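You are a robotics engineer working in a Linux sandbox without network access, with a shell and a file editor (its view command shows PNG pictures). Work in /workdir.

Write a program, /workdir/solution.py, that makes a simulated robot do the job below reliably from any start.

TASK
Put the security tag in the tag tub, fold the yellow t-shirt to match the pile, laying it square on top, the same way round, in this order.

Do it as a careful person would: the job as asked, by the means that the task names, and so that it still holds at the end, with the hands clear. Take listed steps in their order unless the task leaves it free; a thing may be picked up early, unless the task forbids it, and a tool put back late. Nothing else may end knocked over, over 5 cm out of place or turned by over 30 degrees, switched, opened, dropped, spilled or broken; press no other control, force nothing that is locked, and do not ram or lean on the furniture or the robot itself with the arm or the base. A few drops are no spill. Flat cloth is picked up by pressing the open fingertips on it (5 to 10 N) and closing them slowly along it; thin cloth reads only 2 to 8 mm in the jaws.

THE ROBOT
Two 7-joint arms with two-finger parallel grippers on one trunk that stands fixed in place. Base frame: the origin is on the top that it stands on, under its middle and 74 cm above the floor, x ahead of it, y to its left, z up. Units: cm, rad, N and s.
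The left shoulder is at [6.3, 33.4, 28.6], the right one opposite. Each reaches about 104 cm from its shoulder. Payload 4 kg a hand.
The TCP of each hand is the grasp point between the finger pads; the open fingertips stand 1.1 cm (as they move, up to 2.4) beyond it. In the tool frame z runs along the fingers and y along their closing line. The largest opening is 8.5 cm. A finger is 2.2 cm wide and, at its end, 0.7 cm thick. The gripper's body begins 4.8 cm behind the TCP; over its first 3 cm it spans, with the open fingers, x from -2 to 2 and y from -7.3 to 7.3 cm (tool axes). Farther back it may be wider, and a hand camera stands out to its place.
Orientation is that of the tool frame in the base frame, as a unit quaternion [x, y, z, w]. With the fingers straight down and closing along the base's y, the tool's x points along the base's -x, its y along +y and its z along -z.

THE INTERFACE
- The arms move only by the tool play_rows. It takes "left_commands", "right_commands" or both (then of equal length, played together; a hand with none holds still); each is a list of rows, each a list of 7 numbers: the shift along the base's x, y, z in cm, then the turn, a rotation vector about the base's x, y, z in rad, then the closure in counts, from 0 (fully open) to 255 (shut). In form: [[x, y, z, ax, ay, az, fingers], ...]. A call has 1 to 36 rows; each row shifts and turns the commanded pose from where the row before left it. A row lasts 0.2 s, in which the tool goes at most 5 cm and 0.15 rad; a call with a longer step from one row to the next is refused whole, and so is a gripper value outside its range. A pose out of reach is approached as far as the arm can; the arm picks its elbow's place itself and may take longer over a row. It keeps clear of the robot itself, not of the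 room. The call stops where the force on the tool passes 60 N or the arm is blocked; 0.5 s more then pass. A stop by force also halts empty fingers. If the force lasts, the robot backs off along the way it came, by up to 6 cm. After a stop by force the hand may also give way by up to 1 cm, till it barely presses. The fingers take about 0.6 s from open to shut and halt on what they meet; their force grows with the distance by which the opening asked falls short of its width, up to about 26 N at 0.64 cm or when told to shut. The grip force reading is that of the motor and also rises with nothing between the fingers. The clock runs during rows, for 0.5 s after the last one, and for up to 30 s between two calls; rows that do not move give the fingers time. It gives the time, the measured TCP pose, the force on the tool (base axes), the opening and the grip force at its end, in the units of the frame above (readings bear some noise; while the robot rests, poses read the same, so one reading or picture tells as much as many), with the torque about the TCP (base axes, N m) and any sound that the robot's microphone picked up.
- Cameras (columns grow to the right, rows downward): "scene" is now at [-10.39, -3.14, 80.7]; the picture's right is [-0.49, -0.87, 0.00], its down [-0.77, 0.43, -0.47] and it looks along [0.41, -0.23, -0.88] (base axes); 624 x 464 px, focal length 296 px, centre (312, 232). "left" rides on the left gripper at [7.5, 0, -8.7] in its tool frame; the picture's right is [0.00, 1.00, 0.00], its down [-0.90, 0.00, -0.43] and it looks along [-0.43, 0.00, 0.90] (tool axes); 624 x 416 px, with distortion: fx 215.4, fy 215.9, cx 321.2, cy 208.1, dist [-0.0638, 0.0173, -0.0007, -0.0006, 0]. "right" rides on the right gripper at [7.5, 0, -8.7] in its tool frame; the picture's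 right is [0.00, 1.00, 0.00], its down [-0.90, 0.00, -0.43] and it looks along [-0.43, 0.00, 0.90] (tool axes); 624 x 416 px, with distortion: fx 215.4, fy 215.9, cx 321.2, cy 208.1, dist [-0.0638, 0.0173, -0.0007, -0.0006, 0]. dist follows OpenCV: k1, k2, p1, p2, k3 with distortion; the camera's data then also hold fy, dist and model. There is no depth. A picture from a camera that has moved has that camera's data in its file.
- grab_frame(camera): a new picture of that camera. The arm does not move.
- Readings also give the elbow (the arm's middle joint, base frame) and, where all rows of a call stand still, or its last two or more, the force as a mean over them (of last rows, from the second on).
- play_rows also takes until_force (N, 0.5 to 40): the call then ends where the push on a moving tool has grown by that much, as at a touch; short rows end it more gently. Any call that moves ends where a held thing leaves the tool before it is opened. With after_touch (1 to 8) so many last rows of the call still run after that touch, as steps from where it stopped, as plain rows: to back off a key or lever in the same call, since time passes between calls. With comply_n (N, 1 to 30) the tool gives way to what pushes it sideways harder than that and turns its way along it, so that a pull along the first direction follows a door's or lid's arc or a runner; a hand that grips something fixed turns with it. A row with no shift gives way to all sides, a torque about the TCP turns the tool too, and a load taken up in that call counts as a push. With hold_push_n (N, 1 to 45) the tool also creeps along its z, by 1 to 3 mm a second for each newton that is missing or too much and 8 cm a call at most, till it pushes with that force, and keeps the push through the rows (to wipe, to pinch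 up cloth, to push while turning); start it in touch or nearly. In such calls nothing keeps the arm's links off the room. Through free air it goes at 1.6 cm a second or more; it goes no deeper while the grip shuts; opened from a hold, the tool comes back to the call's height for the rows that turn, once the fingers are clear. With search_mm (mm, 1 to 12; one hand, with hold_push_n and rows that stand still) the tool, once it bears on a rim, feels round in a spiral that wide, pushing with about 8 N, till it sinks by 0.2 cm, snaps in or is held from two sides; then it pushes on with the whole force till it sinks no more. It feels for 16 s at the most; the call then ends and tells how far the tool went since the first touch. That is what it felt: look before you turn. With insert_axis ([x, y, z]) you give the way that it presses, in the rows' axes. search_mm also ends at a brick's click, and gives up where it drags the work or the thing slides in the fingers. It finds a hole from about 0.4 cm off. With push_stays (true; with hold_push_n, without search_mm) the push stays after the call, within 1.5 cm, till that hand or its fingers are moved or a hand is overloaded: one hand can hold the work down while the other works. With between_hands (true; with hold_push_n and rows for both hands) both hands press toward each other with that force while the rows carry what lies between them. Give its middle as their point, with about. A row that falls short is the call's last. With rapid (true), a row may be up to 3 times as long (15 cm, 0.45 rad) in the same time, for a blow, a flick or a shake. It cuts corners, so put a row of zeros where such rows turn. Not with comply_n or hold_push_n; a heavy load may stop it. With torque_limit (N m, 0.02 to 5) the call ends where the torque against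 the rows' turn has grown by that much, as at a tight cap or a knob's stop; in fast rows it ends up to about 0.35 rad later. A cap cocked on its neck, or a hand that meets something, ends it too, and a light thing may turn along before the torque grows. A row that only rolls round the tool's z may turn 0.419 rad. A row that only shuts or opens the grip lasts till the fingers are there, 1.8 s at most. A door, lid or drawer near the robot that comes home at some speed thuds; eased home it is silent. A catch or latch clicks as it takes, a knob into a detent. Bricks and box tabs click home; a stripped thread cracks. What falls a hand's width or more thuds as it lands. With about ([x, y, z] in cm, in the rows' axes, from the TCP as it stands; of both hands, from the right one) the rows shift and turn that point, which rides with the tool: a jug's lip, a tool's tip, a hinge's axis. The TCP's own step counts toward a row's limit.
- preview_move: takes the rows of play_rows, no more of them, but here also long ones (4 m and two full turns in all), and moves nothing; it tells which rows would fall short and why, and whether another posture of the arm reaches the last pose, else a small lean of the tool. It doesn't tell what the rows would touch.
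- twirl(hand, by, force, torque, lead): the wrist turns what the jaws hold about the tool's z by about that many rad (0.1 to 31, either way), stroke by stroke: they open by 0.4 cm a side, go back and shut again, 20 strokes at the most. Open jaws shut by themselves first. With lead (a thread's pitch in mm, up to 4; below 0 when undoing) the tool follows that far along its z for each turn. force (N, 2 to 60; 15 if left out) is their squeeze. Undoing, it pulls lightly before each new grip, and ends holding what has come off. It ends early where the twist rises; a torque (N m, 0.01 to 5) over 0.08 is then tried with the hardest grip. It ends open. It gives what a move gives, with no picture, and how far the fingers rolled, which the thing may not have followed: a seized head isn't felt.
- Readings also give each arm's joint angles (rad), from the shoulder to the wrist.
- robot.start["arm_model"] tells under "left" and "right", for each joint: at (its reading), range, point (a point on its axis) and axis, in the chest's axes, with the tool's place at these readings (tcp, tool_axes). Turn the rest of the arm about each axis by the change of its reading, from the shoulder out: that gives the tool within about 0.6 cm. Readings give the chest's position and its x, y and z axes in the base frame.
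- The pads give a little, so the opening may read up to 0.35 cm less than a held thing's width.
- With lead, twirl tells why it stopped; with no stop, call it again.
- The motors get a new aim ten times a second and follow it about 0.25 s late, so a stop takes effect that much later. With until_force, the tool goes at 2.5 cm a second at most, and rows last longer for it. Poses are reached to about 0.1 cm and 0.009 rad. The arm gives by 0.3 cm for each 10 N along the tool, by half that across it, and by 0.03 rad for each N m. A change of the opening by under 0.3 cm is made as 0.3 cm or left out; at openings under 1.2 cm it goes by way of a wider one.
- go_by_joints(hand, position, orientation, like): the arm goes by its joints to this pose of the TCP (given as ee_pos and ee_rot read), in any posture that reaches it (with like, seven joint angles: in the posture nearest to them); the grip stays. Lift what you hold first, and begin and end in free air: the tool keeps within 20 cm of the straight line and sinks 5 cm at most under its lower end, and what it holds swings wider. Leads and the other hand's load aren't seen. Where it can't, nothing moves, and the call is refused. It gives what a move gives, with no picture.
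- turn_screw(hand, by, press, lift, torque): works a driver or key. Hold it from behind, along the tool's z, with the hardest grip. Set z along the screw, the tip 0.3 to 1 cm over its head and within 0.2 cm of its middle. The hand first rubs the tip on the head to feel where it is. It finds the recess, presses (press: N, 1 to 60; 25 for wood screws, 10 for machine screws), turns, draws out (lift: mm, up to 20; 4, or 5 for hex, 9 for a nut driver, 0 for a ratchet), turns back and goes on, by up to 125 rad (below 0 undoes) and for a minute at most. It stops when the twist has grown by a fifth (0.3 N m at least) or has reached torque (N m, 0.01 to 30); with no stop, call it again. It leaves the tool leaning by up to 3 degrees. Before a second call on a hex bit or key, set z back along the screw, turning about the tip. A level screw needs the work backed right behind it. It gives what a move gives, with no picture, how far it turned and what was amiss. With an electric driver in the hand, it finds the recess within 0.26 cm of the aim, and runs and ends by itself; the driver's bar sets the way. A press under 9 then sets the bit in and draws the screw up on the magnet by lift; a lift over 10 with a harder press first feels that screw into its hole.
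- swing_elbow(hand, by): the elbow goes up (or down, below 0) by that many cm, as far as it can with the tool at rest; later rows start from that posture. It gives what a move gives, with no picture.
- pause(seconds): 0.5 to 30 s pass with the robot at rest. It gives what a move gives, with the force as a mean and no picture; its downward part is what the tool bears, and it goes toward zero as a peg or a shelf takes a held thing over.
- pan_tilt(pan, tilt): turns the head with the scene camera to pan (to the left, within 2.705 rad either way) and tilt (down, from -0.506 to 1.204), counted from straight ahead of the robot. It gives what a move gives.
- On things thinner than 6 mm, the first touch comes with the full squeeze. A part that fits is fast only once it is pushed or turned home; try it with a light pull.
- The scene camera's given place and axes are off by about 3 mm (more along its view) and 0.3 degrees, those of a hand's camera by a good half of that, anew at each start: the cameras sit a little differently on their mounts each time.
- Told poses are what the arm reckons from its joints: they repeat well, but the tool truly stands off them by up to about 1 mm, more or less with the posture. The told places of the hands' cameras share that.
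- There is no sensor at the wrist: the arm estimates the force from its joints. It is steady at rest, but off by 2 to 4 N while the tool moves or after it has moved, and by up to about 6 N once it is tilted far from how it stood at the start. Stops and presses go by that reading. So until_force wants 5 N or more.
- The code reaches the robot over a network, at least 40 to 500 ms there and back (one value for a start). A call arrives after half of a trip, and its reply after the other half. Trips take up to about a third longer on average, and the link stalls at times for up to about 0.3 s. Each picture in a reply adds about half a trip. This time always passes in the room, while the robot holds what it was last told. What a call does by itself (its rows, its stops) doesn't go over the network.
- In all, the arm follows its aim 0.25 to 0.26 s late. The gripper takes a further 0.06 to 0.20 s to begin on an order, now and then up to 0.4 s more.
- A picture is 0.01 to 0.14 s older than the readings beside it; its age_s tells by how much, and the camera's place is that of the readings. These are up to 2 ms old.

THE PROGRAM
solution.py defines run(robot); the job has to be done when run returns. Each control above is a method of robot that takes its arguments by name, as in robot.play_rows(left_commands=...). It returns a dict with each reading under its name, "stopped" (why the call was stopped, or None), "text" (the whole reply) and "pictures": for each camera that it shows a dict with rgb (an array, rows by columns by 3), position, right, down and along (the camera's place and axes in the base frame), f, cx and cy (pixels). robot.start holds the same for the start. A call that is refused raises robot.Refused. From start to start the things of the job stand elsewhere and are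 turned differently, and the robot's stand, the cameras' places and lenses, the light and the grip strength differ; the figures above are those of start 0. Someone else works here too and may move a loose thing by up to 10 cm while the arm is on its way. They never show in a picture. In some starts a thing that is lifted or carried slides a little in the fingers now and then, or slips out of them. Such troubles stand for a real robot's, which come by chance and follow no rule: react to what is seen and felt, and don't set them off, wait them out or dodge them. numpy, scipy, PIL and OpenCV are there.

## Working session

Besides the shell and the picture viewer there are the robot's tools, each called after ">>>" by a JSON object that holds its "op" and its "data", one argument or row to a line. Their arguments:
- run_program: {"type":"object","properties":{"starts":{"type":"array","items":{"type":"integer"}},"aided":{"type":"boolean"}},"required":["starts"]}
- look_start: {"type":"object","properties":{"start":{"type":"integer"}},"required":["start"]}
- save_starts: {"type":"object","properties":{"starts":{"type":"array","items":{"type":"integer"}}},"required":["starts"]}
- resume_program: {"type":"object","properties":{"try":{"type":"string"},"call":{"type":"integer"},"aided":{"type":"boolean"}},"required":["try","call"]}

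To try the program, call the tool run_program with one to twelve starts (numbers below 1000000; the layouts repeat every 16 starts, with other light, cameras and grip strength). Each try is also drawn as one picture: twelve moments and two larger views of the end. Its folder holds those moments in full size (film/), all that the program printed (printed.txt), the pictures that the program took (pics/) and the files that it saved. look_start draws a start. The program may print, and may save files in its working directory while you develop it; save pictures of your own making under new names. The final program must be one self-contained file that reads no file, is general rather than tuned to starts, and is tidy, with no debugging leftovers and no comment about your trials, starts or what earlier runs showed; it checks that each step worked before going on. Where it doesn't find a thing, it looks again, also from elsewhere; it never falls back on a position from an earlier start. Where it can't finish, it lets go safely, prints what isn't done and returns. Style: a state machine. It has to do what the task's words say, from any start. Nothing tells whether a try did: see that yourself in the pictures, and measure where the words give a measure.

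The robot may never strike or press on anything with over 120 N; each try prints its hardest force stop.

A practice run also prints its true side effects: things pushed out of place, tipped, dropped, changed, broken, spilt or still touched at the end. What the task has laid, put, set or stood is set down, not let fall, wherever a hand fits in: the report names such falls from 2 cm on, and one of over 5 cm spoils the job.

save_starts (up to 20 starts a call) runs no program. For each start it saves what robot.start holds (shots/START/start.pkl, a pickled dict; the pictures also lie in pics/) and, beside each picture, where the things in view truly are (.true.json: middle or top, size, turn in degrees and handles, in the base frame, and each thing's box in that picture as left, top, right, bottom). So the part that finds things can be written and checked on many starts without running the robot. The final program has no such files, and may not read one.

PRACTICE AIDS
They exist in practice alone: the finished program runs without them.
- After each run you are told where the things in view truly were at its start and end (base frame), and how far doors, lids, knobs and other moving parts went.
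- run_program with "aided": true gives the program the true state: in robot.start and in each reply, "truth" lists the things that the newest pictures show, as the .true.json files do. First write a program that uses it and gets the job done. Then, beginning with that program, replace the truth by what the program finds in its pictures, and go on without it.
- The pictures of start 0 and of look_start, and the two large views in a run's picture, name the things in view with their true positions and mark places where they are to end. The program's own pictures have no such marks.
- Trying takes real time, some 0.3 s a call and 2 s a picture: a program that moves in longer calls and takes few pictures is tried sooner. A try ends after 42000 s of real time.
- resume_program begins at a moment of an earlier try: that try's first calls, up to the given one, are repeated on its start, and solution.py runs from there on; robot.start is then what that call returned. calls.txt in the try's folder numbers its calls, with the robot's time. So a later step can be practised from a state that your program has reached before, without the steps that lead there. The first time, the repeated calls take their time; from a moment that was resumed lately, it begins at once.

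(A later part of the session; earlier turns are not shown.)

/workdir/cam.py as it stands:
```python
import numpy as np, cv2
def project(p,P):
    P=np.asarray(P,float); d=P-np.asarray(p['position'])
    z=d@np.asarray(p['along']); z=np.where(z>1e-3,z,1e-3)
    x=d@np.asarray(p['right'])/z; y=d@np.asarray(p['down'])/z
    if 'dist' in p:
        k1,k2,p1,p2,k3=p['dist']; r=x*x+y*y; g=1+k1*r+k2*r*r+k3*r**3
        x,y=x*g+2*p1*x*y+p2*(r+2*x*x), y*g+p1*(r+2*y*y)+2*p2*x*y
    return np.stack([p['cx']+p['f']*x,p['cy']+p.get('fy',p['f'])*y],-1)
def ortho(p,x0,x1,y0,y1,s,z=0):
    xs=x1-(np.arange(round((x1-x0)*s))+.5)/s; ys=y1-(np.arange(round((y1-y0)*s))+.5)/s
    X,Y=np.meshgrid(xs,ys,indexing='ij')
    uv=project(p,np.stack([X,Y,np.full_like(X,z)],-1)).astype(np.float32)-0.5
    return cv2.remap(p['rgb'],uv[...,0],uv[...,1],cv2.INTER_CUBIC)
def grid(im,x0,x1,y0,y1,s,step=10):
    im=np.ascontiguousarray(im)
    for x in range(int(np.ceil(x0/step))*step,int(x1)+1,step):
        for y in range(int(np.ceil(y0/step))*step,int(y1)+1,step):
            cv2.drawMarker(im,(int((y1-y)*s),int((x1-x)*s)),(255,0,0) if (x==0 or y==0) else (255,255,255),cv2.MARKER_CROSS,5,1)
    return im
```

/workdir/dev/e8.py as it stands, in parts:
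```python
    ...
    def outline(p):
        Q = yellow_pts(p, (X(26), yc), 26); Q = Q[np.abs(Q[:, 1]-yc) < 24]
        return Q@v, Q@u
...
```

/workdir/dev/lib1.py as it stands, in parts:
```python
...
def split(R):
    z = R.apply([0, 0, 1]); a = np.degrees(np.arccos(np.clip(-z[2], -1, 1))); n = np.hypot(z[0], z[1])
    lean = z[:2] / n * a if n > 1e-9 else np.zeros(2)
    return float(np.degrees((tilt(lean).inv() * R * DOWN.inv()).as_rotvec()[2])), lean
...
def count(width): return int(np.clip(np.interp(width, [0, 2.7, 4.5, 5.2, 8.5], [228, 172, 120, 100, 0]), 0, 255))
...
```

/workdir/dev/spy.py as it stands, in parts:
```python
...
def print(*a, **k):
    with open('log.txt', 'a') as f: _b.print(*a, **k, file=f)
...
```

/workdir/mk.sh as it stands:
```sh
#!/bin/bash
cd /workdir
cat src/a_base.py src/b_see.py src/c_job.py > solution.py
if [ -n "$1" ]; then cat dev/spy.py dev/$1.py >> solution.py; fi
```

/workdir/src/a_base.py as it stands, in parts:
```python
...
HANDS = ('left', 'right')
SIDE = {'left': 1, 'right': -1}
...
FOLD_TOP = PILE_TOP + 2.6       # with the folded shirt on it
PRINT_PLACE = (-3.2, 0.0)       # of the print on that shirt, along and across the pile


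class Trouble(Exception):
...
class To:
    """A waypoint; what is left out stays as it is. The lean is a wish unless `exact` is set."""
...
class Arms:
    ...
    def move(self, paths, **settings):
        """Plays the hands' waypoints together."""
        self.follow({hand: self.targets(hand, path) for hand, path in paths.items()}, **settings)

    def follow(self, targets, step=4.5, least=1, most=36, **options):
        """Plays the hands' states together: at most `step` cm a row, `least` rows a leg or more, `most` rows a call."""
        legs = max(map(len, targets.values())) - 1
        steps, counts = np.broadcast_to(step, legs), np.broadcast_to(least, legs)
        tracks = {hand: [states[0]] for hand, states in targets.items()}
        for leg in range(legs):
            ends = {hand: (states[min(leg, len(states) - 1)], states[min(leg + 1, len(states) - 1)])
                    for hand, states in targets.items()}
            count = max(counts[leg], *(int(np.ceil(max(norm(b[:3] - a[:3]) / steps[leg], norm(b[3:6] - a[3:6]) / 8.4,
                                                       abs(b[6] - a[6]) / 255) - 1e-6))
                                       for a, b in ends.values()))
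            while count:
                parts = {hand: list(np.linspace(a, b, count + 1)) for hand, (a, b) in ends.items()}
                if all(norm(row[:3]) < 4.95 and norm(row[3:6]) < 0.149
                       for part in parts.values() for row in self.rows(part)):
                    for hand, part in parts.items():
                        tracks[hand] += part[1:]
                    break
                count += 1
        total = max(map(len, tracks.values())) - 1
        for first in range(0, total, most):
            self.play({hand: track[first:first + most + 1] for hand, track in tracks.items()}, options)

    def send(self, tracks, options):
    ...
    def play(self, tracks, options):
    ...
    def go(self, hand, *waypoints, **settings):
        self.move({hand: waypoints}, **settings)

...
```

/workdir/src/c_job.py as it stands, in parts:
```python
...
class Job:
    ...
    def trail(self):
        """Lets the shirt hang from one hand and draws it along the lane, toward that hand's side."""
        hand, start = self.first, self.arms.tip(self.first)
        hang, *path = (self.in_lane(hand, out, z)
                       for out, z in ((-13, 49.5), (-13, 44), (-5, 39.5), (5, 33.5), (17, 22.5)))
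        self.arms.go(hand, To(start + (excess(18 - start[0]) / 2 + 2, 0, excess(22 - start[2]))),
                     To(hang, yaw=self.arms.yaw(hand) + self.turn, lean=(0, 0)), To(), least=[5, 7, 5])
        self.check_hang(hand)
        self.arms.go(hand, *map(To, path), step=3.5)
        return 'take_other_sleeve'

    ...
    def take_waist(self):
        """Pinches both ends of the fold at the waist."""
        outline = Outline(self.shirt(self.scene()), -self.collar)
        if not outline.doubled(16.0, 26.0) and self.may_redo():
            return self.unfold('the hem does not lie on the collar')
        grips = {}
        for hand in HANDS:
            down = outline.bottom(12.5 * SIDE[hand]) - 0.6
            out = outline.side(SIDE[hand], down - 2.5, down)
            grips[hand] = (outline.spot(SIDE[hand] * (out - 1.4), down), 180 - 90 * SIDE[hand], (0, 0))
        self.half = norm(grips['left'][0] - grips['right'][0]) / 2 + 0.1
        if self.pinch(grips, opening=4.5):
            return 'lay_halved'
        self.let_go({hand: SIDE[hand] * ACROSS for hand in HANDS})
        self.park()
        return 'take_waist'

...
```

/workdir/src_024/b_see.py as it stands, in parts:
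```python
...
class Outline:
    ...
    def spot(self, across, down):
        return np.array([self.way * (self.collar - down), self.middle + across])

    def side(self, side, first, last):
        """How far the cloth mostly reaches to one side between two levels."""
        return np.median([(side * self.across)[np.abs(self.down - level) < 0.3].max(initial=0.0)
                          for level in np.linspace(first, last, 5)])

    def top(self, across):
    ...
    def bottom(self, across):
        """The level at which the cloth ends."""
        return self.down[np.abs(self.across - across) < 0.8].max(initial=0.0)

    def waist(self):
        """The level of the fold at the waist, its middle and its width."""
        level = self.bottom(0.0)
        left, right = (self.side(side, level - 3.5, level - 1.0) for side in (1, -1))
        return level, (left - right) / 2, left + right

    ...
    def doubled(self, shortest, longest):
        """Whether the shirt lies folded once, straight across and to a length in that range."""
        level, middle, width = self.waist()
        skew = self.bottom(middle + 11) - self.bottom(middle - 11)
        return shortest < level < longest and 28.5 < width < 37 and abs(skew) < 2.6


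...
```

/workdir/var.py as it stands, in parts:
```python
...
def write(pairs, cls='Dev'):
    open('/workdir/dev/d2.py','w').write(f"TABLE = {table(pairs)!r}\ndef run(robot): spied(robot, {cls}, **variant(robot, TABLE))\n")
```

```bash
cd /workdir; ls; cat realt.py; ls -d runs/* 2>/dev/null | tail -5; cat dev/spy.py; cat dev/d3.py
```

```text
cam.py
chest.py
crop.py
dev
flow.sh
hangdir.py
hangv.py
held.py
hook.py
log.txt
meas.py
mk.sh
mont.py
ov.py
pics
plan.py
pushes.py
realt.py
runs
seqv.py
shots
solution.py
src
src_019
src_022
src_024
src_old
stage.py
start0
sur
v
var.py
import sys,glob,re,collections,numpy as np
D=collections.defaultdict(list); tot={}
for run in sys.argv[1:]:
  for d in sorted(glob.glob(f'runs/{run}_*')):
    st='';k=0;T=0
    for l in open(d+'/log.txt'):
        if l.startswith('== '): st=l[3:].strip();k=0
        m=re.match(r'#\d+ t=(\S+) real=(\d+)',l)
        if m:
            T+=int(m[2])
            if m[1]!='None':
                k+=1; n=re.findall(r' n(\d+)',l); D[st,k].append((int(m[2]),int(n[0]) if n else 0))
    tot[d[-3:]]=T//60
for k,v in D.items():
    v=np.array(v)
    if v[:,0].max()>240: print(k,len(v),'rows',int(np.median(v[:,1])),'med',int(np.median(v[:,0])),'max',v[:,0].max())
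print(tot)
runs/025_start362
runs/025_start363
runs/025_start365
runs/025_start366
runs/025_start367


# ======================= development only =======================
import time as _time, builtins as _b
def print(*a, **k):
    with open('log.txt', 'a') as f: _b.print(*a, **k, file=f)
class Spy:
    def __init__(s, robot):
        s.r = robot; s.start = robot.start; s.Refused = robot.Refused; s.n = 0; s.seen = {}; s.truth = {}; s.job = None; s.state = ''
        s.show(robot.start)
    def show(s, rep):
        boxes = []
        for th in rep.get('truth') or []:
            if 'own_corners' in th:
                txt = f"hem {th['own_corners'][:2]} slv {th['own_corners'][2:]} neck {th['neck']} top {th['top_z']} open {th['lies_open']}"; key = 'shirt'; s.truth['shirt'] = th
            elif 'folded' in th['name']: boxes.append(th); continue
            elif 'centre' in th and 'tag' in th['name']: txt = f"{th['centre']} {th['yaw']} tilt {th.get('tilt')}"; key = th['name']
            else: continue
            if s.seen.get(key) != txt: print('     ', key, txt)
            s.seen[key] = txt
        if boxes:
            boxes.sort(key=lambda t: -t['centre'][2]); txt = ' '.join(f"{t['centre'][:2]}{t['yaw']+90:.0f}" for t in boxes); s.truth['pile'] = boxes
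            if s.seen.get('pile') != txt: print('      pile', txt)
            s.seen['pile'] = txt
    def __getattr__(s, name):
        f = getattr(s.r, name)
        def call(**kw):
            t = _time.time(); s.n += 1
            try: rep = f(**kw)
            except s.Refused as e:
                print(f'#{s.n} REFUSED {name} {e}'); raise
            txt = []
            for h in HANDS:
                rows = kw.get(h+'_commands')
                if rows or kw.get('hand') == h:
                    yaw, lean = yaw_and_lean(Rotation.from_quat(rep[h+'_ee_rot'])); p = np.array(rep[h+'_ee_pos'])+TIP*finger_axis(lean)
                    err = ''
                    if rows:
                        e = norm(np.array(s.last[h+'_ee_pos'])+np.array(rows)[:, :3].sum(0)-rep[h+'_ee_pos']); err = f' n{len(rows)}'+(f' ERR{e:.1f}' if e > 0.7 else '')
                    txt.append(f"{h[0]} {np.round(p,1).tolist()} {yaw%360:.0f} {np.round(lean).astype(int).tolist()} F{norm(rep[h+'_force']):.0f} w{rep[h+'_grip_width']} q{np.round(rep[h+'_joint angles'],1).tolist()}{err}".replace(', ', ','))
            print(f"#{s.n} t={rep.get('t')} real={_time.time()-t:.0f}", name if name != 'play_rows' else '', kw.get('camera', ''), *txt)
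            if rep.get('stopped') or 'ERR' in ''.join(txt): print('      TEXT', str(rep.get('stopped')), ' | '.join(l for l in str(rep.get('text')).split('\n') if not l.startswith(('left_', 'right_', 't:', 'chest', 'head')))[:300])
            s.last = {**s.last, **rep}; s.show(rep)
            if name == 'grab_frame':
                import pickle
                p = rep['pictures'][kw['camera']]; tag = f"p{s.n:03d}_{s.state}"
                pickle.dump({**p, 'truth': rep.get('truth'), 'shift': np.mean(s.job.scene_shifts, 0) if s.job.scene_shifts and kw['camera'] == 'scene' else np.zeros(2), 'pile': s.job.pile and (s.job.pile.centre.copy(), s.job.pile.yaw), 'tips': {h: s.job.arms.tip(h) for h in HANDS}}, open(tag+'.pkl', 'wb'))
            return rep
        return call
STATES = [n for n, f in vars(Job).items() if callable(f) and f.__code__.co_argcount == 1 and n not in ('run', 'report', 'trailing', 'holding', 'park', 'look_at_pile', 'put_down', 'part_hands', 'pile_axes', 'may_redo', 'keep_one', 'start_over', 'check_hang', 'bite', 'search_shirt')]
def spied(robot, cls, **params):
    spy = Spy(robot); spy.last = dict(robot.start); job = cls(spy); spy.job = job
    for k, v in params.items(): setattr(job, k, v)
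    print('PARAMS', params)
    for n in STATES:
        def wrapped(f=getattr(job, n), n=n):
            spy.state = n; print('==', n); return f()
        setattr(job, n, wrapped)
    try: job.run()
    except Stop: print('STOPPED')
    except Exception:
        import traceback; print('CRASH', traceback.format_exc())
    return job
class Stop(BaseException): pass
class Dev(Job):
    REDOS = 5; PLAN = (); HOURS = 2.7; WATCH = 1
    def __init__(s, robot):
        Job.__init__(s, robot); move = s.arms.move; s.moves = Counter(); s.done = 0; s.t0 = _time.time()
        def spied_move(paths, **k):
            st = robot.state; key = st, s.tries[st]; s.moves[key] += 1; due = s.PLAN[s.done] if s.done < len(s.PLAN) else ()
            if _time.time() - s.t0 > s.HOURS * 3600 and st in ('trail', 'open_out', 'lay_flat'): raise Stop()
            low = due[:2] == (st, 0) and s.moves[key] == 1
            move({h: [To(by=(0, 0, 7), exact=True)] for h in paths}, step=3) if low else move(paths, **k)
            if s.WATCH and st == 'lay_on_pile' and s.moves[key] in (2,): s.scene()
            if low or due[:2] == (st, s.moves[key]):
                hands = [getattr(s, h, h) for h in due[2:]]; s.done += 1; s.SLIPPED = hands; print('FORCED SLIP', *hands)
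                move({hand: [To(opening=4, exact=True), To(exact=True), To(opening=0, exact=True)] for hand in hands}, least=[3, 3, 3])
                raise Trouble('forced slip')
        s.arms.move = spied_move
    def due(s, what):
        if s.done < len(s.PLAN) and s.PLAN[s.done] == what: s.done += 1; print('FORCED FAIL'); return True
    def take_waist(s):
        return s.unfold('forced') if s.due('waist') else Job.take_waist(s)
    def check_halved(s):
        r = Job.check_halved(s)
        return s.unfold('forced') if r == 'fetch_pile' and s.due('halved') else r
    def inspect(s):
        r = Job.inspect(s); s.park(s.near); s.scene()
        if s.due('inspect'): return 'take_off'
        return 'return_pile' if getattr(s, 'NO_REDO', 0) else r
def variant(robot, table):
    f = robot.start['pictures']['scene']['f']
    return table[min(table, key=lambda k: abs(k-f))]
def run(robot): spied(robot, Dev)
```

```bash
cd /workdir; python realt.py 025; nproc; uptime; ls runs | sed 's/_.*//' | uniq -c; df -h /workdir | tail -1; tail -4 runs/025_start362/log.txt | cut -c1-250; ls runs/025_start362 | head -50 | tr '\n' ' '
```

```text
('trail', 1) 20 rows 20 med 193 max 344
('take_side', 3) 12 rows 13 med 111 max 312
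('lay_on_pile', 1) 12 rows 12 med 177 max 465
('lay_on_pile', 3) 12 rows 14 med 194 max 487
('lay_on_pile', 4) 9 rows 13 med 371 max 558
('lay_on_pile', 5) 9 rows 7 med 185 max 282
('return_pile', 4) 9 rows 10 med 114 max 361
('return_pile', 10) 7 rows 17 med 133 max 281
('open_out', 3) 1 rows 15 med 484 max 484
('open_out', 4) 1 rows 7 med 248 max 248
{'352': 51, '353': 51, '354': 58, '355': 85, '357': 76, '358': 75, '360': 74, '362': 52, '363': 76, '365': 162, '366': 60, '367': 72}
2
 23:46:53 up 23:11,  0 users,  load average: 0.11, 0.15, 0.06
      1 002
      1 003
      1 004
      1 005
      6 006
     12 008
     12 010
     12 012
      1 013
     12 014
     12 015
     12 016
     12 017
     12 019
      1 020
      1 021
     12 022
     12 024
     12 025
/dev/vda        252G  5.9G   76G   8% /
#66 t=180.9 real=204   l [19.9,44.0,21.2] 178 [-14,6] F2 w0.68 q[1.3,-0.5,1.2,2.2,0.5,1.4,-0.4] n14 r [35.8,46.0,21.3] 178 [2,42] F1 w0.68 q[0.9,1.0,-0.5,0.9,0.1,0.6,-1.2] n14
      shirt hem [[19.0, 42.5, 16.8], [19.5, 33.7, 8.4]] slv [[26.0, 29.6, 7.3], [25.3, 42.0, 9.7]] neck [15.8, 44.0, 14.7] top 24.0 open 0.24
#67 t=None real=11 grab_frame scene
      shirt hem [[19.0, 42.6, 16.8], [19.5, 33.7, 8.4]] slv [[26.0, 29.6, 7.3], [25.3, 42.0, 9.8]] neck [15.8, 44.0, 14.7] top 24.0 open 0.24
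log.txt p003_survey.pkl p005_take_tag.pkl p009_place_tag.pkl p013_check_tag.pkl p015_plan_lane.pkl p017_plan_lane.pkl p024_plan_lane.pkl p026_take_sleeve.pkl p031_take_other_sleeve.pkl p038_take_corners.pkl p043_lay_flat.pkl p047_take_waist.pkl p055_check_halved.pkl p056_fetch_pile.pkl p058_fetch_pile.pkl p060_take_side.pkl p067_lay_on_pile.pkl pics printed.txt solution.py 
```

```bash
cd /workdir; cat dev/t_wid.py; cat stage.py; cat meas.py; cat flow.sh
```

```text
import sys,glob,pickle,re; sys.path.insert(0,'..'); sys.path.insert(0,'.')
from solution import *
def V(f,h=0.5):
    p=dict(pickle.load(open(f,'rb'))); p['position']=np.array(p['position'])+[*p.get('shift',(0,0)),0]; return p,View(p,h)
W=[];Hh=[]
for run in sys.argv[1:]:
  for d in sorted(glob.glob(f'runs/{run}_*')):
    for f in sorted(glob.glob(d+'/p*.pkl')):
        if f.endswith('take_waist.pkl'):
            p,v=V(f); pile=Box(*p['pile'],0); col=np.sign(unit(pile.yaw)[0]); o=Outline(find_shirt(v,pile),-col)
            s=[o.side(k,o.bottom(12.5*k)-3.1,o.bottom(12.5*k)-.6) for k in (1,-1)]
            if o.bottom(0)>17: W.append(f"{'A' if col<0 else 'B'}{d[-3:]}:{s[0]:.1f}+{s[1]:.1f}={sum(s):.1f}")
        if f.endswith('take_side.pkl'):
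            p,v=V(f); pile=Box(*p['pile'],0); col=np.sign(unit(pile.yaw)[0]); m=find_shirt(v,pile); o=Outline(m,col); l,mi,w=o.waist(); mark=v.print_on(m)
            pr=CELLS[mark].mean(0)[1]-o.middle
            T=[t for t in p['truth'] if 'own_corners' in t][0]
            Hh.append(f"{'A' if col<0 else 'B'}{d[-3:]} w{w:.1f} print{col*(pr-mi):+.1f} neck{col*o.neck(mi):+.1f} true{col*(T['neck'][1]-o.middle-mi):+.1f}")
print(*sorted(W)); print(*sorted(Hh),sep=' | ')
# usage: stage.py run state nth [cols size half z] [starts...] : ortho crops centred on the shirt, collar up
import sys,pickle,glob,numpy as np,cv2
from cam import *
def tile(f,size,half,z,centre=None):
    p=pickle.load(open(f,'rb')); T=[t for t in (p.get('truth') or []) if 'own_corners' in t]
    p=dict(p); p['position']=np.array(p['position'])+[*p.get('shift',(0,0)),0]
    c=centre if centre is not None else np.array(T[0]['centre'][:2]) if T else np.array([28,0.])
    s=size/2/half; x0,x1,y0,y1=c[0]-half,c[0]+half,c[1]-half,c[1]+half
    im=cv2.resize(ortho(p,x0,x1,y0,y1,s,z),(size,size))[:,:,::-1].copy()
    for k in range(int(np.ceil(x0/5)),int(x1/5)+1):
        for l in range(int(np.ceil(y0/5)),int(y1/5)+1): cv2.circle(im,(int((y1-l*5)*s),int((x1-k*5)*s)),1,(255,255,255),-1)
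    for t in T:
        for i,q in enumerate(t['own_corners']+[t['neck']]):
            q=(int((y1-q[1])*s),int((x1-q[0])*s)); cv2.circle(im,q,2,(255,0,0),-1); cv2.putText(im,str(i),q,0,.45,(255,0,0),1)
    cv2.putText(im,f.split('/')[-2][4:]+' '+f.split('/')[-1][:-4],(4,14),0,0.45,(0,0,255),1)
    return im
def sheet(ims,cols):
    while len(ims)%cols: ims.append(ims[0]*0)
    cv2.imwrite('/workdir/v/m.png',np.vstack([np.hstack(ims[i:i+cols]) for i in range(0,len(ims),cols)]))
if __name__=='__main__':
    run,spec=sys.argv[1],sys.argv[2].split(','); cols,size,half,z=map(float,sys.argv[3:7])
    dirs=[f'runs/{run}_start{s}' for s in sys.argv[7:]] or sorted(glob.glob(f'runs/{run}_*'),key=lambda d:int(d.split('start')[1]))
    ims=[]
    for d in dirs:
        for sp in spec:
            st,n=sp.split(':'); fs=sorted(glob.glob(f'{d}/p*_{st}.pkl'))
            try: f=fs[int(n)]
            except IndexError: ims.append(np.zeros((int(size),int(size),3),np.uint8)); continue
            c=None
            if st in ('inspect','return_pile'): c=pickle.load(open(f,'rb'))['pile'][0]
            ims.append(tile(f,int(size),half,z,c))
    sheet(ims,int(cols))
# usage: meas.py run : the fold in the top box's frame (along: + toward the collar; across: + toward the outer side)
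import sys,glob,pickle,numpy as np,re
def unit(a): return np.array([np.cos(np.radians(a)),np.sin(np.radians(a))])
for d in sorted(glob.glob(f'runs/{sys.argv[1]}_*'),key=lambda d:int(d.split('start')[1])):
    fs=sorted(glob.glob(d+'/p*_inspect.pkl'))
    L=open(d+'/log.txt').read(); hv=re.findall(r'halved: (.*)',L); op=re.findall(r"SIDE_OPENING': ([\d.]+)",L)
    if not fs: print(d[14:],'--'); continue
    p=pickle.load(open(fs[-2] if len(fs)>1 else fs[0],'rb'))
    if not p.get('truth'): print(d[14:],'no truth'); continue
    B=sorted([t for t in p['truth'] if 'folded' in t['name']],key=lambda t:-t['centre'][2])[0]; T=[t for t in p['truth'] if 'own_corners' in t][0]
    u=unit(B['yaw']+90); c=np.array(B['centre'][:2]); v=np.array([-u[1],u[0]]); v*=np.sign(v[1]*c[1])
    f=lambda P:(np.array(P)[...,:2]-c)@np.array([u,v]).T
    C=f(T['corners']); e=f(p['pile'][0]); n=f(T['neck'])
    key=lambda a,b: C[np.argmax(C@(a,b))]
    print(d[14:],'A' if u[0]<0 else 'B','co',*key(1,1).round(1),'ci',*key(1,-1).round(1),'wo',*key(-1,1).round(1),'wi',*key(-1,-1).round(1),'| neck',*n.round(1),'mid',*f(T['centre']).round(1),'top',T['top_z'],'est',*e.round(1),f"{(p['pile'][1]-B['yaw']-90+180)%360-180:.0f}",'|',re.sub('[a-z]+ ','',hv[-1]) if hv else '',*op)
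#!/bin/bash
for d in $(ls -d runs/$1_*); do echo "--- ${d#*start} $(grep -v "^#\|^      \|^PARAMS" $d/log.txt | sed 's/^== //' | cut -c1-110 | tr '\n' ';' | sed 's/survey;take_tag;place_tag;check_tag;plan_lane;//; s/take_sleeve;trail;take_other_sleeve;spread/[STO]/g; s/trail;take_other_sleeve;spread/[TO]/g; s/take_corners/C/g; s/[a-z_]*: forced slip;//g; s/FORCED FAIL;forced/FF/g; s/lay_halved;check_halved/halve/g; s/halved: length[^;]*;//g' | cut -c1-${2:-700})"; done
```

```bash
cd /workdir; ./mk.sh; cd dev; python t_wid.py 2>&1 | cut -c1-160 | tail -70
```

```text
(no output)
```

```bash
cd /workdir; python dev/t_wid.py 022 024 025 2>&1 | cut -c1-2500; python stage.py 025 take_waist:0 6 300 26 0.5
```

```text
/workdir/dev/t_wid.py:15: RuntimeWarning: Mean of empty slice.
  pr=CELLS[mark].mean(0)[1]-o.middle
numpy/_core/_methods.py:136: RuntimeWarning: invalid value encountered in divide
  ret = um.true_divide(
A320:15.6+15.2=30.8 A325:15.8+16.6=32.4 A327:17.2+15.2=32.4 A333:16.6+16.0=32.6 A333:17.0+15.6=32.6 A335:17.0+16.4=33.4 A342:16.4+15.4=31.8 A342:16.4+16.2=32.6 A343:16.6+15.4=32.0 A346:14.0+16.4=30.4 A346:15.6+14.8=30.4 A351:15.6+15.0=30.6 A351:16.0+17.0=33.0 A351:17.0+15.4=32.4 A352:16.2+16.4=32.6 A353:15.2+15.4=30.6 A357:16.2+16.0=32.2 A358:15.8+16.2=32.0 A360:17.8+16.8=34.6 A362:15.8+16.4=32.2 A365:15.8+17.2=33.0 A365:18.6+17.2=35.8 A365:19.2+17.4=36.6 A367:16.4+16.8=33.2 B323:16.6+14.6=31.2 B324:16.2+16.0=32.2 B329:15.6+17.8=33.4 B329:15.8+16.8=32.6 B331:16.2+16.6=32.8 B334:16.2+16.2=32.4 B340:13.8+17.6=31.4 B340:16.6+16.2=32.8 B345:16.0+16.0=32.0 B345:16.2+16.0=32.2 B354:16.0+16.4=32.4 B355:15.6+17.2=32.8 B355:15.8+17.0=32.8 B355:16.0+17.0=33.0 B363:16.2+16.4=32.6 B366:16.2+16.0=32.2
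A320 w32.0 print+0.7 neck-0.0 true+0.5 | A325 w32.4 print+0.4 neck-0.0 true+0.0 | A333 w32.0 print+0.3 neck+1.1 true+1.2 | A333 w32.6 print+0.3 neck+0.8 true+0.6 | A335 w32.2 print-0.6 neck-1.6 true-1.9 | A342 w31.6 print-0.3 neck-0.0 true-1.0 | A346 w29.8 print+1.8 neck+2.8 true+3.3 | A351 w31.4 print+0.8 neck-0.0 true+0.6 | A352 w32.6 print+0.1 neck-0.0 true+0.4 | A353 w31.0 print-0.2 neck-0.0 true+0.1 | A357 w31.4 print-0.1 neck-1.0 true-1.1 | A358 w32.0 print+0.3 neck-0.0 true-0.7 | A360 w35.0 print+1.4 neck+2.1 true+1.4 | A362 w32.0 print+0.2 neck-0.7 true-0.8 | A365 w32.8 print+0.0 neck+0.1 true+0.1 | A367 w32.8 print-0.3 neck-0.8 true-0.6 | B323 w34.6 print+nan neck+0.0 true+16.2 | B324 w32.0 print+0.1 neck+0.3 true+0.3 | B329 w35.4 print+0.7 neck-0.1 true-0.9 | B331 w32.6 print-0.1 neck-0.9 true-0.6 | B345 w31.8 print-0.1 neck-0.1 true-0.3 | B345 w32.0 print-0.1 neck-1.2 true-1.8 | B354 w32.4 print+0.1 neck+0.5 true+0.8 | B355 w32.8 print-0.2 neck-1.4 true-1.1 | B363 w32.4 print+0.0 neck-0.0 true+0.1 | B366 w32.0 print-0.0 neck-0.5 true-0.8
```

View /workdir/v/m.png

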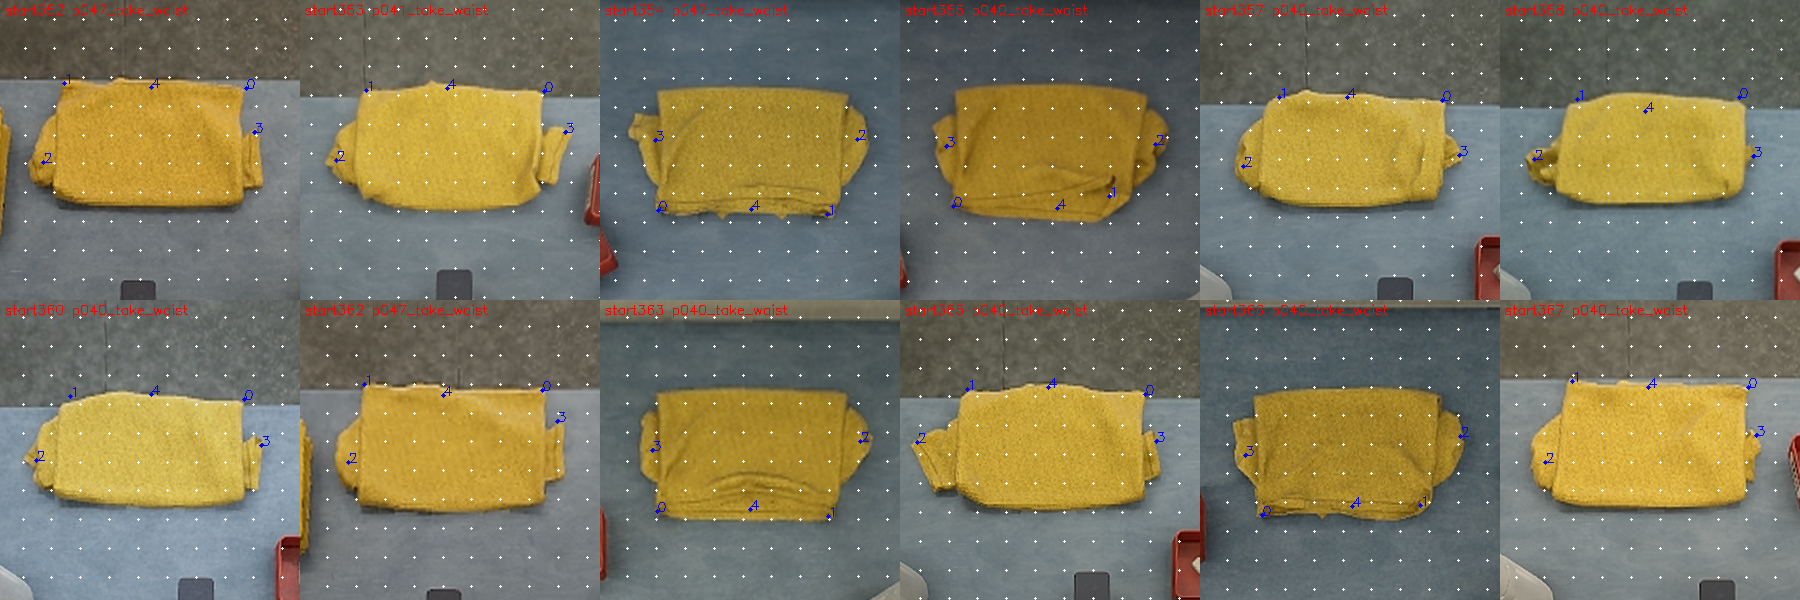

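```bash
cd /workdir; rm -rf src_025; cp -r src src_025; cat dev/t_checks2.py; python - <<'E'
import re
def sub(f,a,b,n=1):
    s=open(f).read(); assert s.count(a)==n,(a,s.count(a)); open(f,'w').write(s.replace(a,b))
A,B,C='src/a_base.py','src/b_see.py','src/c_job.py'
sub(A,"""        for first in range(0, total, most):
            self.play({hand: track[first:first + most + 1] for hand, track in tracks.items()}, options)
""","""        cuts = np.linspace(0, total, -(-total // most) + 1).round().astype(int)
        for first, last in zip(cuts, cuts[1:]):
            self.play({hand: track[first:last + 1] for hand, track in tracks.items()}, options)
""")
sub(A,"PRINT_PLACE = (-3.2, 0.0)       # of the print on that shirt, along and across the pile\n",
"PRINT_PLACE = (-3.2, 0.0)       # of the print on that shirt, along and across the pile\nBODY_WIDTH = 32.6               # of the shirt without its sleeves\n")
sub(B,'''    def side(self, side, first, last):
        """How far the cloth mostly reaches to one side between two levels."""
        return np.median([(side * self.across)[np.abs(self.down - level) < 0.3].max(initial=0.0)
                          for level in np.linspace(first, last, 5)])
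''','''    def sides(self, levels):
        """How far the body reaches to the left and to the right just above two levels; more than that is sleeve."""
        reach = np.array([np.median([(side * self.across)[np.abs(self.down - (level - up)) < 0.3].max(initial=0.0)
                                     for up in np.linspace(0, 2.5, 5)]) for side, level in zip((1, -1), levels)])
        lesser = min(reach.min(), BODY_WIDTH / 2 + 0.7)
        return np.where(np.arange(2) == reach.argmin(), lesser, np.minimum(reach, BODY_WIDTH - lesser))
''')
sub(B,"""        left, right = (self.side(side, level - 3.5, level - 1.0) for side in (1, -1))
""","""        left, right = self.sides([level - 1.0] * 2)
""")
sub(B,"28.5 < width < 37 and","width > 28.5 and")
sub(C,"""        grips = {}
        for hand in HANDS:
            down = outline.bottom(12.5 * SIDE[hand]) - 0.6
            out = outline.side(SIDE[hand], down - 2.5, down)
            grips[hand] = (outline.spot(SIDE[hand] * (out - 1.4), down), 180 - 90 * SIDE[hand], (0, 0))
""","""        downs = [outline.bottom(12.5 * SIDE[hand]) - 0.6 for hand in HANDS]
        grips = {hand: (outline.spot(SIDE[hand] * (out - 1.4), down), 180 - 90 * SIDE[hand], (0, 0))
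                 for hand, down, out in zip(HANDS, downs, outline.sides(downs))}
""")
E
grep -n "arms.move\|arms.go" src/c_job.py | cut -c1-150
```

```text
import sys,glob,pickle,numpy as np
sys.path.insert(0,'/workdir'); import solution as S
def load(f,h=0.5):
    p=pickle.load(open(f,'rb')); p['position']=np.array(p['position'])+[*p.get('shift',(0,0)),0]
    return S.View(p,h), (S.Box(*p['pile'],0) if p.get('pile') else None), p
for run in sys.argv[1:]:
  for d in sorted(glob.glob(f'runs/{run}_*'),key=lambda d:int(d.split('start')[1])):
    out=[d[14:]]
    for f in sorted(glob.glob(f'{d}/p*.pkl')):
        st=f.split('/')[-1][5:-4]
        try:
          if st=='plan_lane':
            v,pile,p=load(f,0.0); b=S.find_pile(v); out.append('pile '+(f'{b.misfit:.2f} {b.yaw:.0f}' if b else 'None'))
          if st=='lay_flat':
            v,pile,p=load(f); m=S.find_shirt(v,pile); out.append(f'face{S.area(v.print_on(m)):.0f}')
          if st=='take_waist':
            v,pile,p=load(f); m=S.find_shirt(v,pile); col=np.sign(S.unit(pile.yaw)[0]); o=S.Outline(m,-col); l,mi,w=o.waist()
            out.append(f'W {l:.1f} {w:.1f} {o.bottom(mi+11)-o.bottom(mi-11):.1f} {o.doubled(18,26)}')
          if st in('take_side','check_halved'):
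            v,pile,p=load(f); m=S.find_shirt(v,pile); col=np.sign(S.unit(pile.yaw)[0]); o=S.Outline(m,col); mark=v.print_on(m); l,mi,w=o.waist()
            out.append(f'H {l:.1f} {w:.1f} {o.bottom(mi+11)-o.bottom(mi-11):.1f} {o.doubled(20.6,24.8)} pr{S.area(mark):.0f} {S.norm(S.CELLS[mark].mean(0)-o.spot(mi,15.3)):.1f}')
          if st=='inspect':
            v,pile,p=load(f,8.3)
            if v.eye[0]<-5 and v.eye[2]>75: continue
            blob=S.garment_at(v,pile.centre); mark=v.print_on(blob,True); axes=S.unit(pile.yaw+np.array([0,90])).T
            P=(S.CELLS[mark]-pile.centre)@axes; B=(S.CELLS[blob]-pile.centre)@axes
            out.append(f'I {B.min(0).round(1)} {B.max(0).round(1)} pr{S.area(mark):.0f} {P.mean(0).round(1)} t{abs(S.wrap(2*S.heading(np.linalg.eigh(np.cov(P.T))[1][:,0])))/2:.0f} {S.fault_of_fold(v,pile)}')
        except Exception as e: out.append(f'{st} EXC {e}')
    print(' | '.join(out))
120:        self.arms.move(closing, least=[1, 1, 2, 1, 1, 1, 1, 1, 2])
146:        self.arms.move(paths, least=[3, 2, 2])
233:        self.arms.go(hand, To(at(opening) - 3 * axis + (0, 0, 3), yaw=yaw, lean=lean, opening=opening, exact=True),
238:            self.arms.go(hand, To(opening=opening, exact=True), To(z=15), least=[3, 1])
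240:        self.arms.go(hand, To(by=-3 * axis + (0, 0, 3), exact=True), To(z=15))
265:        self.arms.go(hand, To(tip + 7 * out, lean=lean, exact=True), To(tip, z=4.0, exact=True))
266:        self.arms.go(hand, To(tip, exact=True), step=0.5, until_force=7)
267:        self.arms.go(hand, To(by=(0, 0, 0.3), opening=self.tag_width + 1.4, exact=True),
352:        self.arms.go(hand, at(-3.0, 6), at(-2.8))
353:        self.arms.go(hand, *push, step=1.5)
356:            self.arms.go(hand, at(distance - 2.5))
357:        self.arms.go(hand, at(distance - 3.0, 8), To(z=16))
432:        self.arms.go(hand, To(start + (excess(18 - start[0]) / 2 + 2, 0, excess(22 - start[2]))),
435:        self.arms.go(hand, *map(To, path), step=3.5)
463:        self.arms.move(paths, step=4, least=[1, 1, 3])
479:        self.arms.move(landing, step=3.5)
515:        self.arms.move(both((behind - way, 12, 0), (behind + way, 32, leans[0] / 2), (behind / 2, 44, leans[0]),
518:        self.arms.move(both((0, 42, leans[0]), (2, 40.5, leans[0]), (22, 20.5, leans[1]), (24, 17, leans[2])), step=1.8)
529:        self.arms.move(both(*((24 + share * (end - 24), z, leans[2] + share * (leans[3] - leans[2]))
561:        self.arms.move(both((start, 8, rest / 2), ((start + x) / 2 - self.collar, 21, rest), (x, 27.5, rest),
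564:        self.arms.move(both(*((waist + up * self.collar, z, rest + share * (final - rest)) for up, z, share in
602:        self.arms.move({self.near: [To(by=(-2, 0, 7), exact=True)], self.far: [To(by=(1, 0, 7), exact=True)]})
631:        self.arms.move(rise, step=3.6, least=[1, 1, 1, 5, 4], most=12)
633:        self.arms.move(landing, step=2.4)
634:        self.arms.move(rolling, step=2.3)
671:        self.arms.move({hand: [To(by=(0, 0, 12)), To(narrow[hand], yaw=180 - 90 * SIDE[hand] * (self.half > 11.7),
673:        self.arms.move({hand: [To(wide[hand])] for hand in HANDS}, step=1.0, until_force=6)
680:        self.arms.go(hand, To(self.in_lane(hand, min(self.tail - 3, 17), 21)), To(self.in_lane(hand, 18, 7)), step=3.5)
698:        self.arms.move({hand: [To(self.pinched[hand] + (0, 0, 1.5))] for hand in HANDS}, step=2.0)
714:        self.arms.move({hand: [To(opening=4.0, exact=True), To(z=max(self.arms.tip(hand)[2], 15), exact=True)]
718:                self.arms.go(hand, To(z=max(self.arms.tip(hand)[2], 25)),
729:            self.arms.go(hand, To(z=0.8), step=1.0, until_force=7)
730:            self.arms.go(hand, To(opening=7.0, exact=True), To(z=15), least=[4, 1])
```

```bash
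cd /workdir; sed -i 's/>240:/>170:/' realt.py; python realt.py 019 022 024 025 | head -40 | cut -c1-100
```

```text
('take_sleeve', 2) 168 rows 13 med 82 max 324
('take_other_sleeve', 1) 103 rows 17 med 143 max 320
('take_other_sleeve', 2) 103 rows 13 med 116 max 252
('take_other_sleeve', 3) 43 rows 16 med 157 max 222
('take_other_sleeve', 4) 41 rows 13 med 123 max 178
('spread', 1) 97 rows 20 med 174 max 384
('spread', 2) 96 rows 16 med 150 max 297
('spread', 3) 93 rows 7 med 75 max 204
('take_hem', 2) 29 rows 13 med 88 max 211
('lay_flat', 1) 61 rows 21 med 148 max 211
('lay_flat', 2) 61 rows 24 med 148 max 254
('lay_flat', 3) 54 rows 12 med 111 max 230
('lay_halved', 1) 48 rows 12 med 118 max 195
('lay_halved', 2) 46 rows 9 med 90 max 475
('lay_halved', 3) 43 rows 9 med 81 max 195
('take_side', 3) 37 rows 13 med 123 max 386
('lay_on_pile', 1) 36 rows 12 med 181 max 548
('lay_on_pile', 2) 36 rows 11 med 140 max 281
('lay_on_pile', 3) 36 rows 14 med 201 max 487
('lay_on_pile', 4) 29 rows 13 med 148 max 558
('lay_on_pile', 5) 29 rows 7 med 63 max 282
('return_pile', 4) 34 rows 8 med 72 max 361
('return_pile', 10) 21 rows 17 med 95 max 281
('regather', 2) 46 rows 10 med 47 max 240
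('drag_out', 1) 42 rows 20 med 129 max 311
('drag_out', 2) 35 rows 20 med 151 max 297
('regather', 3) 34 rows 13 med 61 max 187
('take_off', 2) 3 rows 13 med 196 max 204
('trail', 1) 97 rows 19 med 169 max 526
('trail', 2) 94 rows 14 med 103 max 327
('change_ends', 1) 33 rows 8 med 101 max 196
('change_ends', 2) 33 rows 7 med 78 max 210
('change_ends', 3) 33 rows 14 med 25 max 208
('open_out', 3) 6 rows 15 med 175 max 484
('open_out', 4) 6 rows 7 med 80 max 248
{'320': 91, '321': 50, '322': 46, '323': 156, '324': 143, '325': 126, '327': 69, '329': 110, '331': 
```

```bash
cd /workdir; python - <<'E'
def sub(f,a,b,n=1):
    s=open(f).read(); assert s.count(a)==n,(a,s.count(a)); open(f,'w').write(s.replace(a,b))
C='src/c_job.py'
sub(C,"self.arms.go(hand, *push, step=1.5)","self.arms.go(hand, *push, step=1.5, most=8)")
sub(C,"lean=(0, 0)), To(), least=[5, 7, 5])","lean=(0, 0)), To(), least=[5, 7, 5], most=12)")
sub(C,"self.arms.go(hand, *map(To, path), step=3.5)","self.arms.go(hand, *map(To, path), step=3.5, most=8)")
sub(C,"self.arms.move(paths, step=4, least=[1, 1, 3])","self.arms.move(paths, step=4, least=[1, 1, 3], most=12)")
sub(C,"self.arms.move(landing, step=3.5)","self.arms.move(landing, step=3.5, most=9)")
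sub(C,"least=[1, 1, 1, 5, 4], most=12)","least=[1, 1, 1, 5, 4], most=8)")
sub(C,"self.arms.move(landing, step=2.4)","self.arms.move(landing, step=2.4, most=7)")
sub(C,"self.arms.move(rolling, step=2.3)","self.arms.move(rolling, step=2.3, most=5)")
E
./mk.sh; python dev/t_wid.py 022 025 2>/dev/null | tail -1 | cut -c1-1500; sed -i "s/s=\[o.side(k,o.bottom(12.5\*k)-3.1,o.bottom(12.5\*k)-.6) for k in (1,-1)\]/s=o.sides([o.bottom(12.5*k)-.6 for k in (1,-1)])/" dev/t_wid.py; python dev/t_wid.py 022 024 025 2>/dev/null | cut -c1-1500
```

```text
A320:15.6+15.2=30.8 A325:15.8+16.6=32.4 A327:17.2+15.2=32.4 A333:16.6+16.0=32.6 A333:17.0+15.6=32.6 A335:16.2+16.4=32.6 A342:16.4+15.4=31.8 A342:16.4+16.2=32.6 A343:16.6+15.4=32.0 A346:14.0+16.4=30.4 A346:15.6+14.8=30.4 A351:15.6+15.0=30.6 A351:16.0+16.6=32.6 A351:17.0+15.4=32.4 A352:16.2+16.4=32.6 A353:15.2+15.4=30.6 A357:16.2+16.0=32.2 A358:15.8+16.2=32.0 A360:15.8+16.8=32.6 A362:15.8+16.4=32.2 A365:15.6+17.0=32.6 A365:15.6+17.0=32.6 A365:15.8+16.8=32.6 A367:16.4+16.2=32.6 B323:16.6+14.6=31.2 B324:16.2+16.0=32.2 B329:15.6+17.0=32.6 B329:15.8+16.8=32.6 B331:16.2+16.4=32.6 B334:16.2+16.2=32.4 B340:13.8+17.6=31.4 B340:16.4+16.2=32.6 B345:16.0+16.0=32.0 B345:16.2+16.0=32.2 B354:16.0+16.4=32.4 B355:15.6+17.0=32.6 B355:15.8+16.8=32.6 B355:16.0+16.6=32.6 B363:16.2+16.4=32.6 B366:16.2+16.0=32.2
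A320 w32.0 print+0.7 neck-0.0 true+0.5 | A325 w32.4 print+0.4 neck-0.0 true+0.0 | A333 w32.0 print+0.3 neck+1.1 true+1.2 | A333 w32.6 print+0.3 neck+0.8 true+0.6 | A335 w32.2 print-0.6 neck-1.6 true-1.9 | A342 w31.6 print-0.3 neck-0.0 true-1.0 | A346 w29.8 print+1.8 neck+2.8 true+3.3 | A351 w31.4 print+0.8 neck-0.0 true+0.6 | A352 w32.6 print+0.1 neck+0.0 true+0.4 | A353 w31.0 print-0.2 neck-0.0 true+0.1 | A357 w31.4 print-0.1 neck-1.0 true-1.1 | A358 w32.0 print+0.3 neck-0.0 true-0.7 | A360 w32.6 print+0.2 neck-0.0 true+0.2 | A362 w32.0 print+0.2 neck-0.7 true-0.8 | A365 w32.6 print-0.1 neck+0.1 true+0.0 | A367 w32.6 print-0.2 neck-0.7 true-0.5 | B323 w32.6 print+nan neck+0.0 true+17.2 | B324 w32.0 print+0.1 neck+0.3 true+0.3 | B329 w32.6 print-0.3 neck-0.9 true-1.9 | B331 w32.6 print-0.1 neck-0.9 true-0.6 | B345 w31.8 print-0.1 neck-0.1 true-0.3 | B345 w32.0 print-0.1 neck-1.2 true-1.8 | B354 w32.4 print+0.1 neck+0.5 true+0.8 | B355 w32.6 print-0.1 neck-1.3 true-1.0 | B363 w32.4 print+0.0 neck-0.0 true+0.1 | B366 w32.0 print-0.0 neck-0.5 true-0.8
```

```bash
cd /workdir; python dev/t_checks2.py 019 022 024 025 2>/dev/null > /tmp/new.txt; cat src_025/*.py > solution.py; python dev/t_checks2.py 019 022 024 025 2>/dev/null > /tmp/old.txt; ./mk.sh; python - <<'E'
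for a,b in zip(open('/tmp/old.txt'),open('/tmp/new.txt')):
    A,B=a.strip().split(' | '),b.strip().split(' | ')
    for x,y in zip(A,B):
        if ('True' in x)!=('True' in y) or (x[0]=='H' and x.split()[-1]!='nan' and abs(float(x.split()[-1])-float(y.split()[-1]))>0.3): print(A[0],x,'->',y)
E
```

```text
321 H 21.8 33.4 0.4 True pr31 1.7 -> H 21.8 32.6 0.0 True pr31 1.3
325 H 23.8 34.4 1.8 True pr31 1.4 -> H 23.8 32.6 2.0 True pr31 0.8
360 H 21.0 34.4 0.6 True pr40 1.2 -> H 21.0 32.6 0.6 True pr40 0.5
360 H 21.0 35.0 0.6 True pr40 1.5 -> H 21.0 32.6 0.6 True pr40 0.4
```

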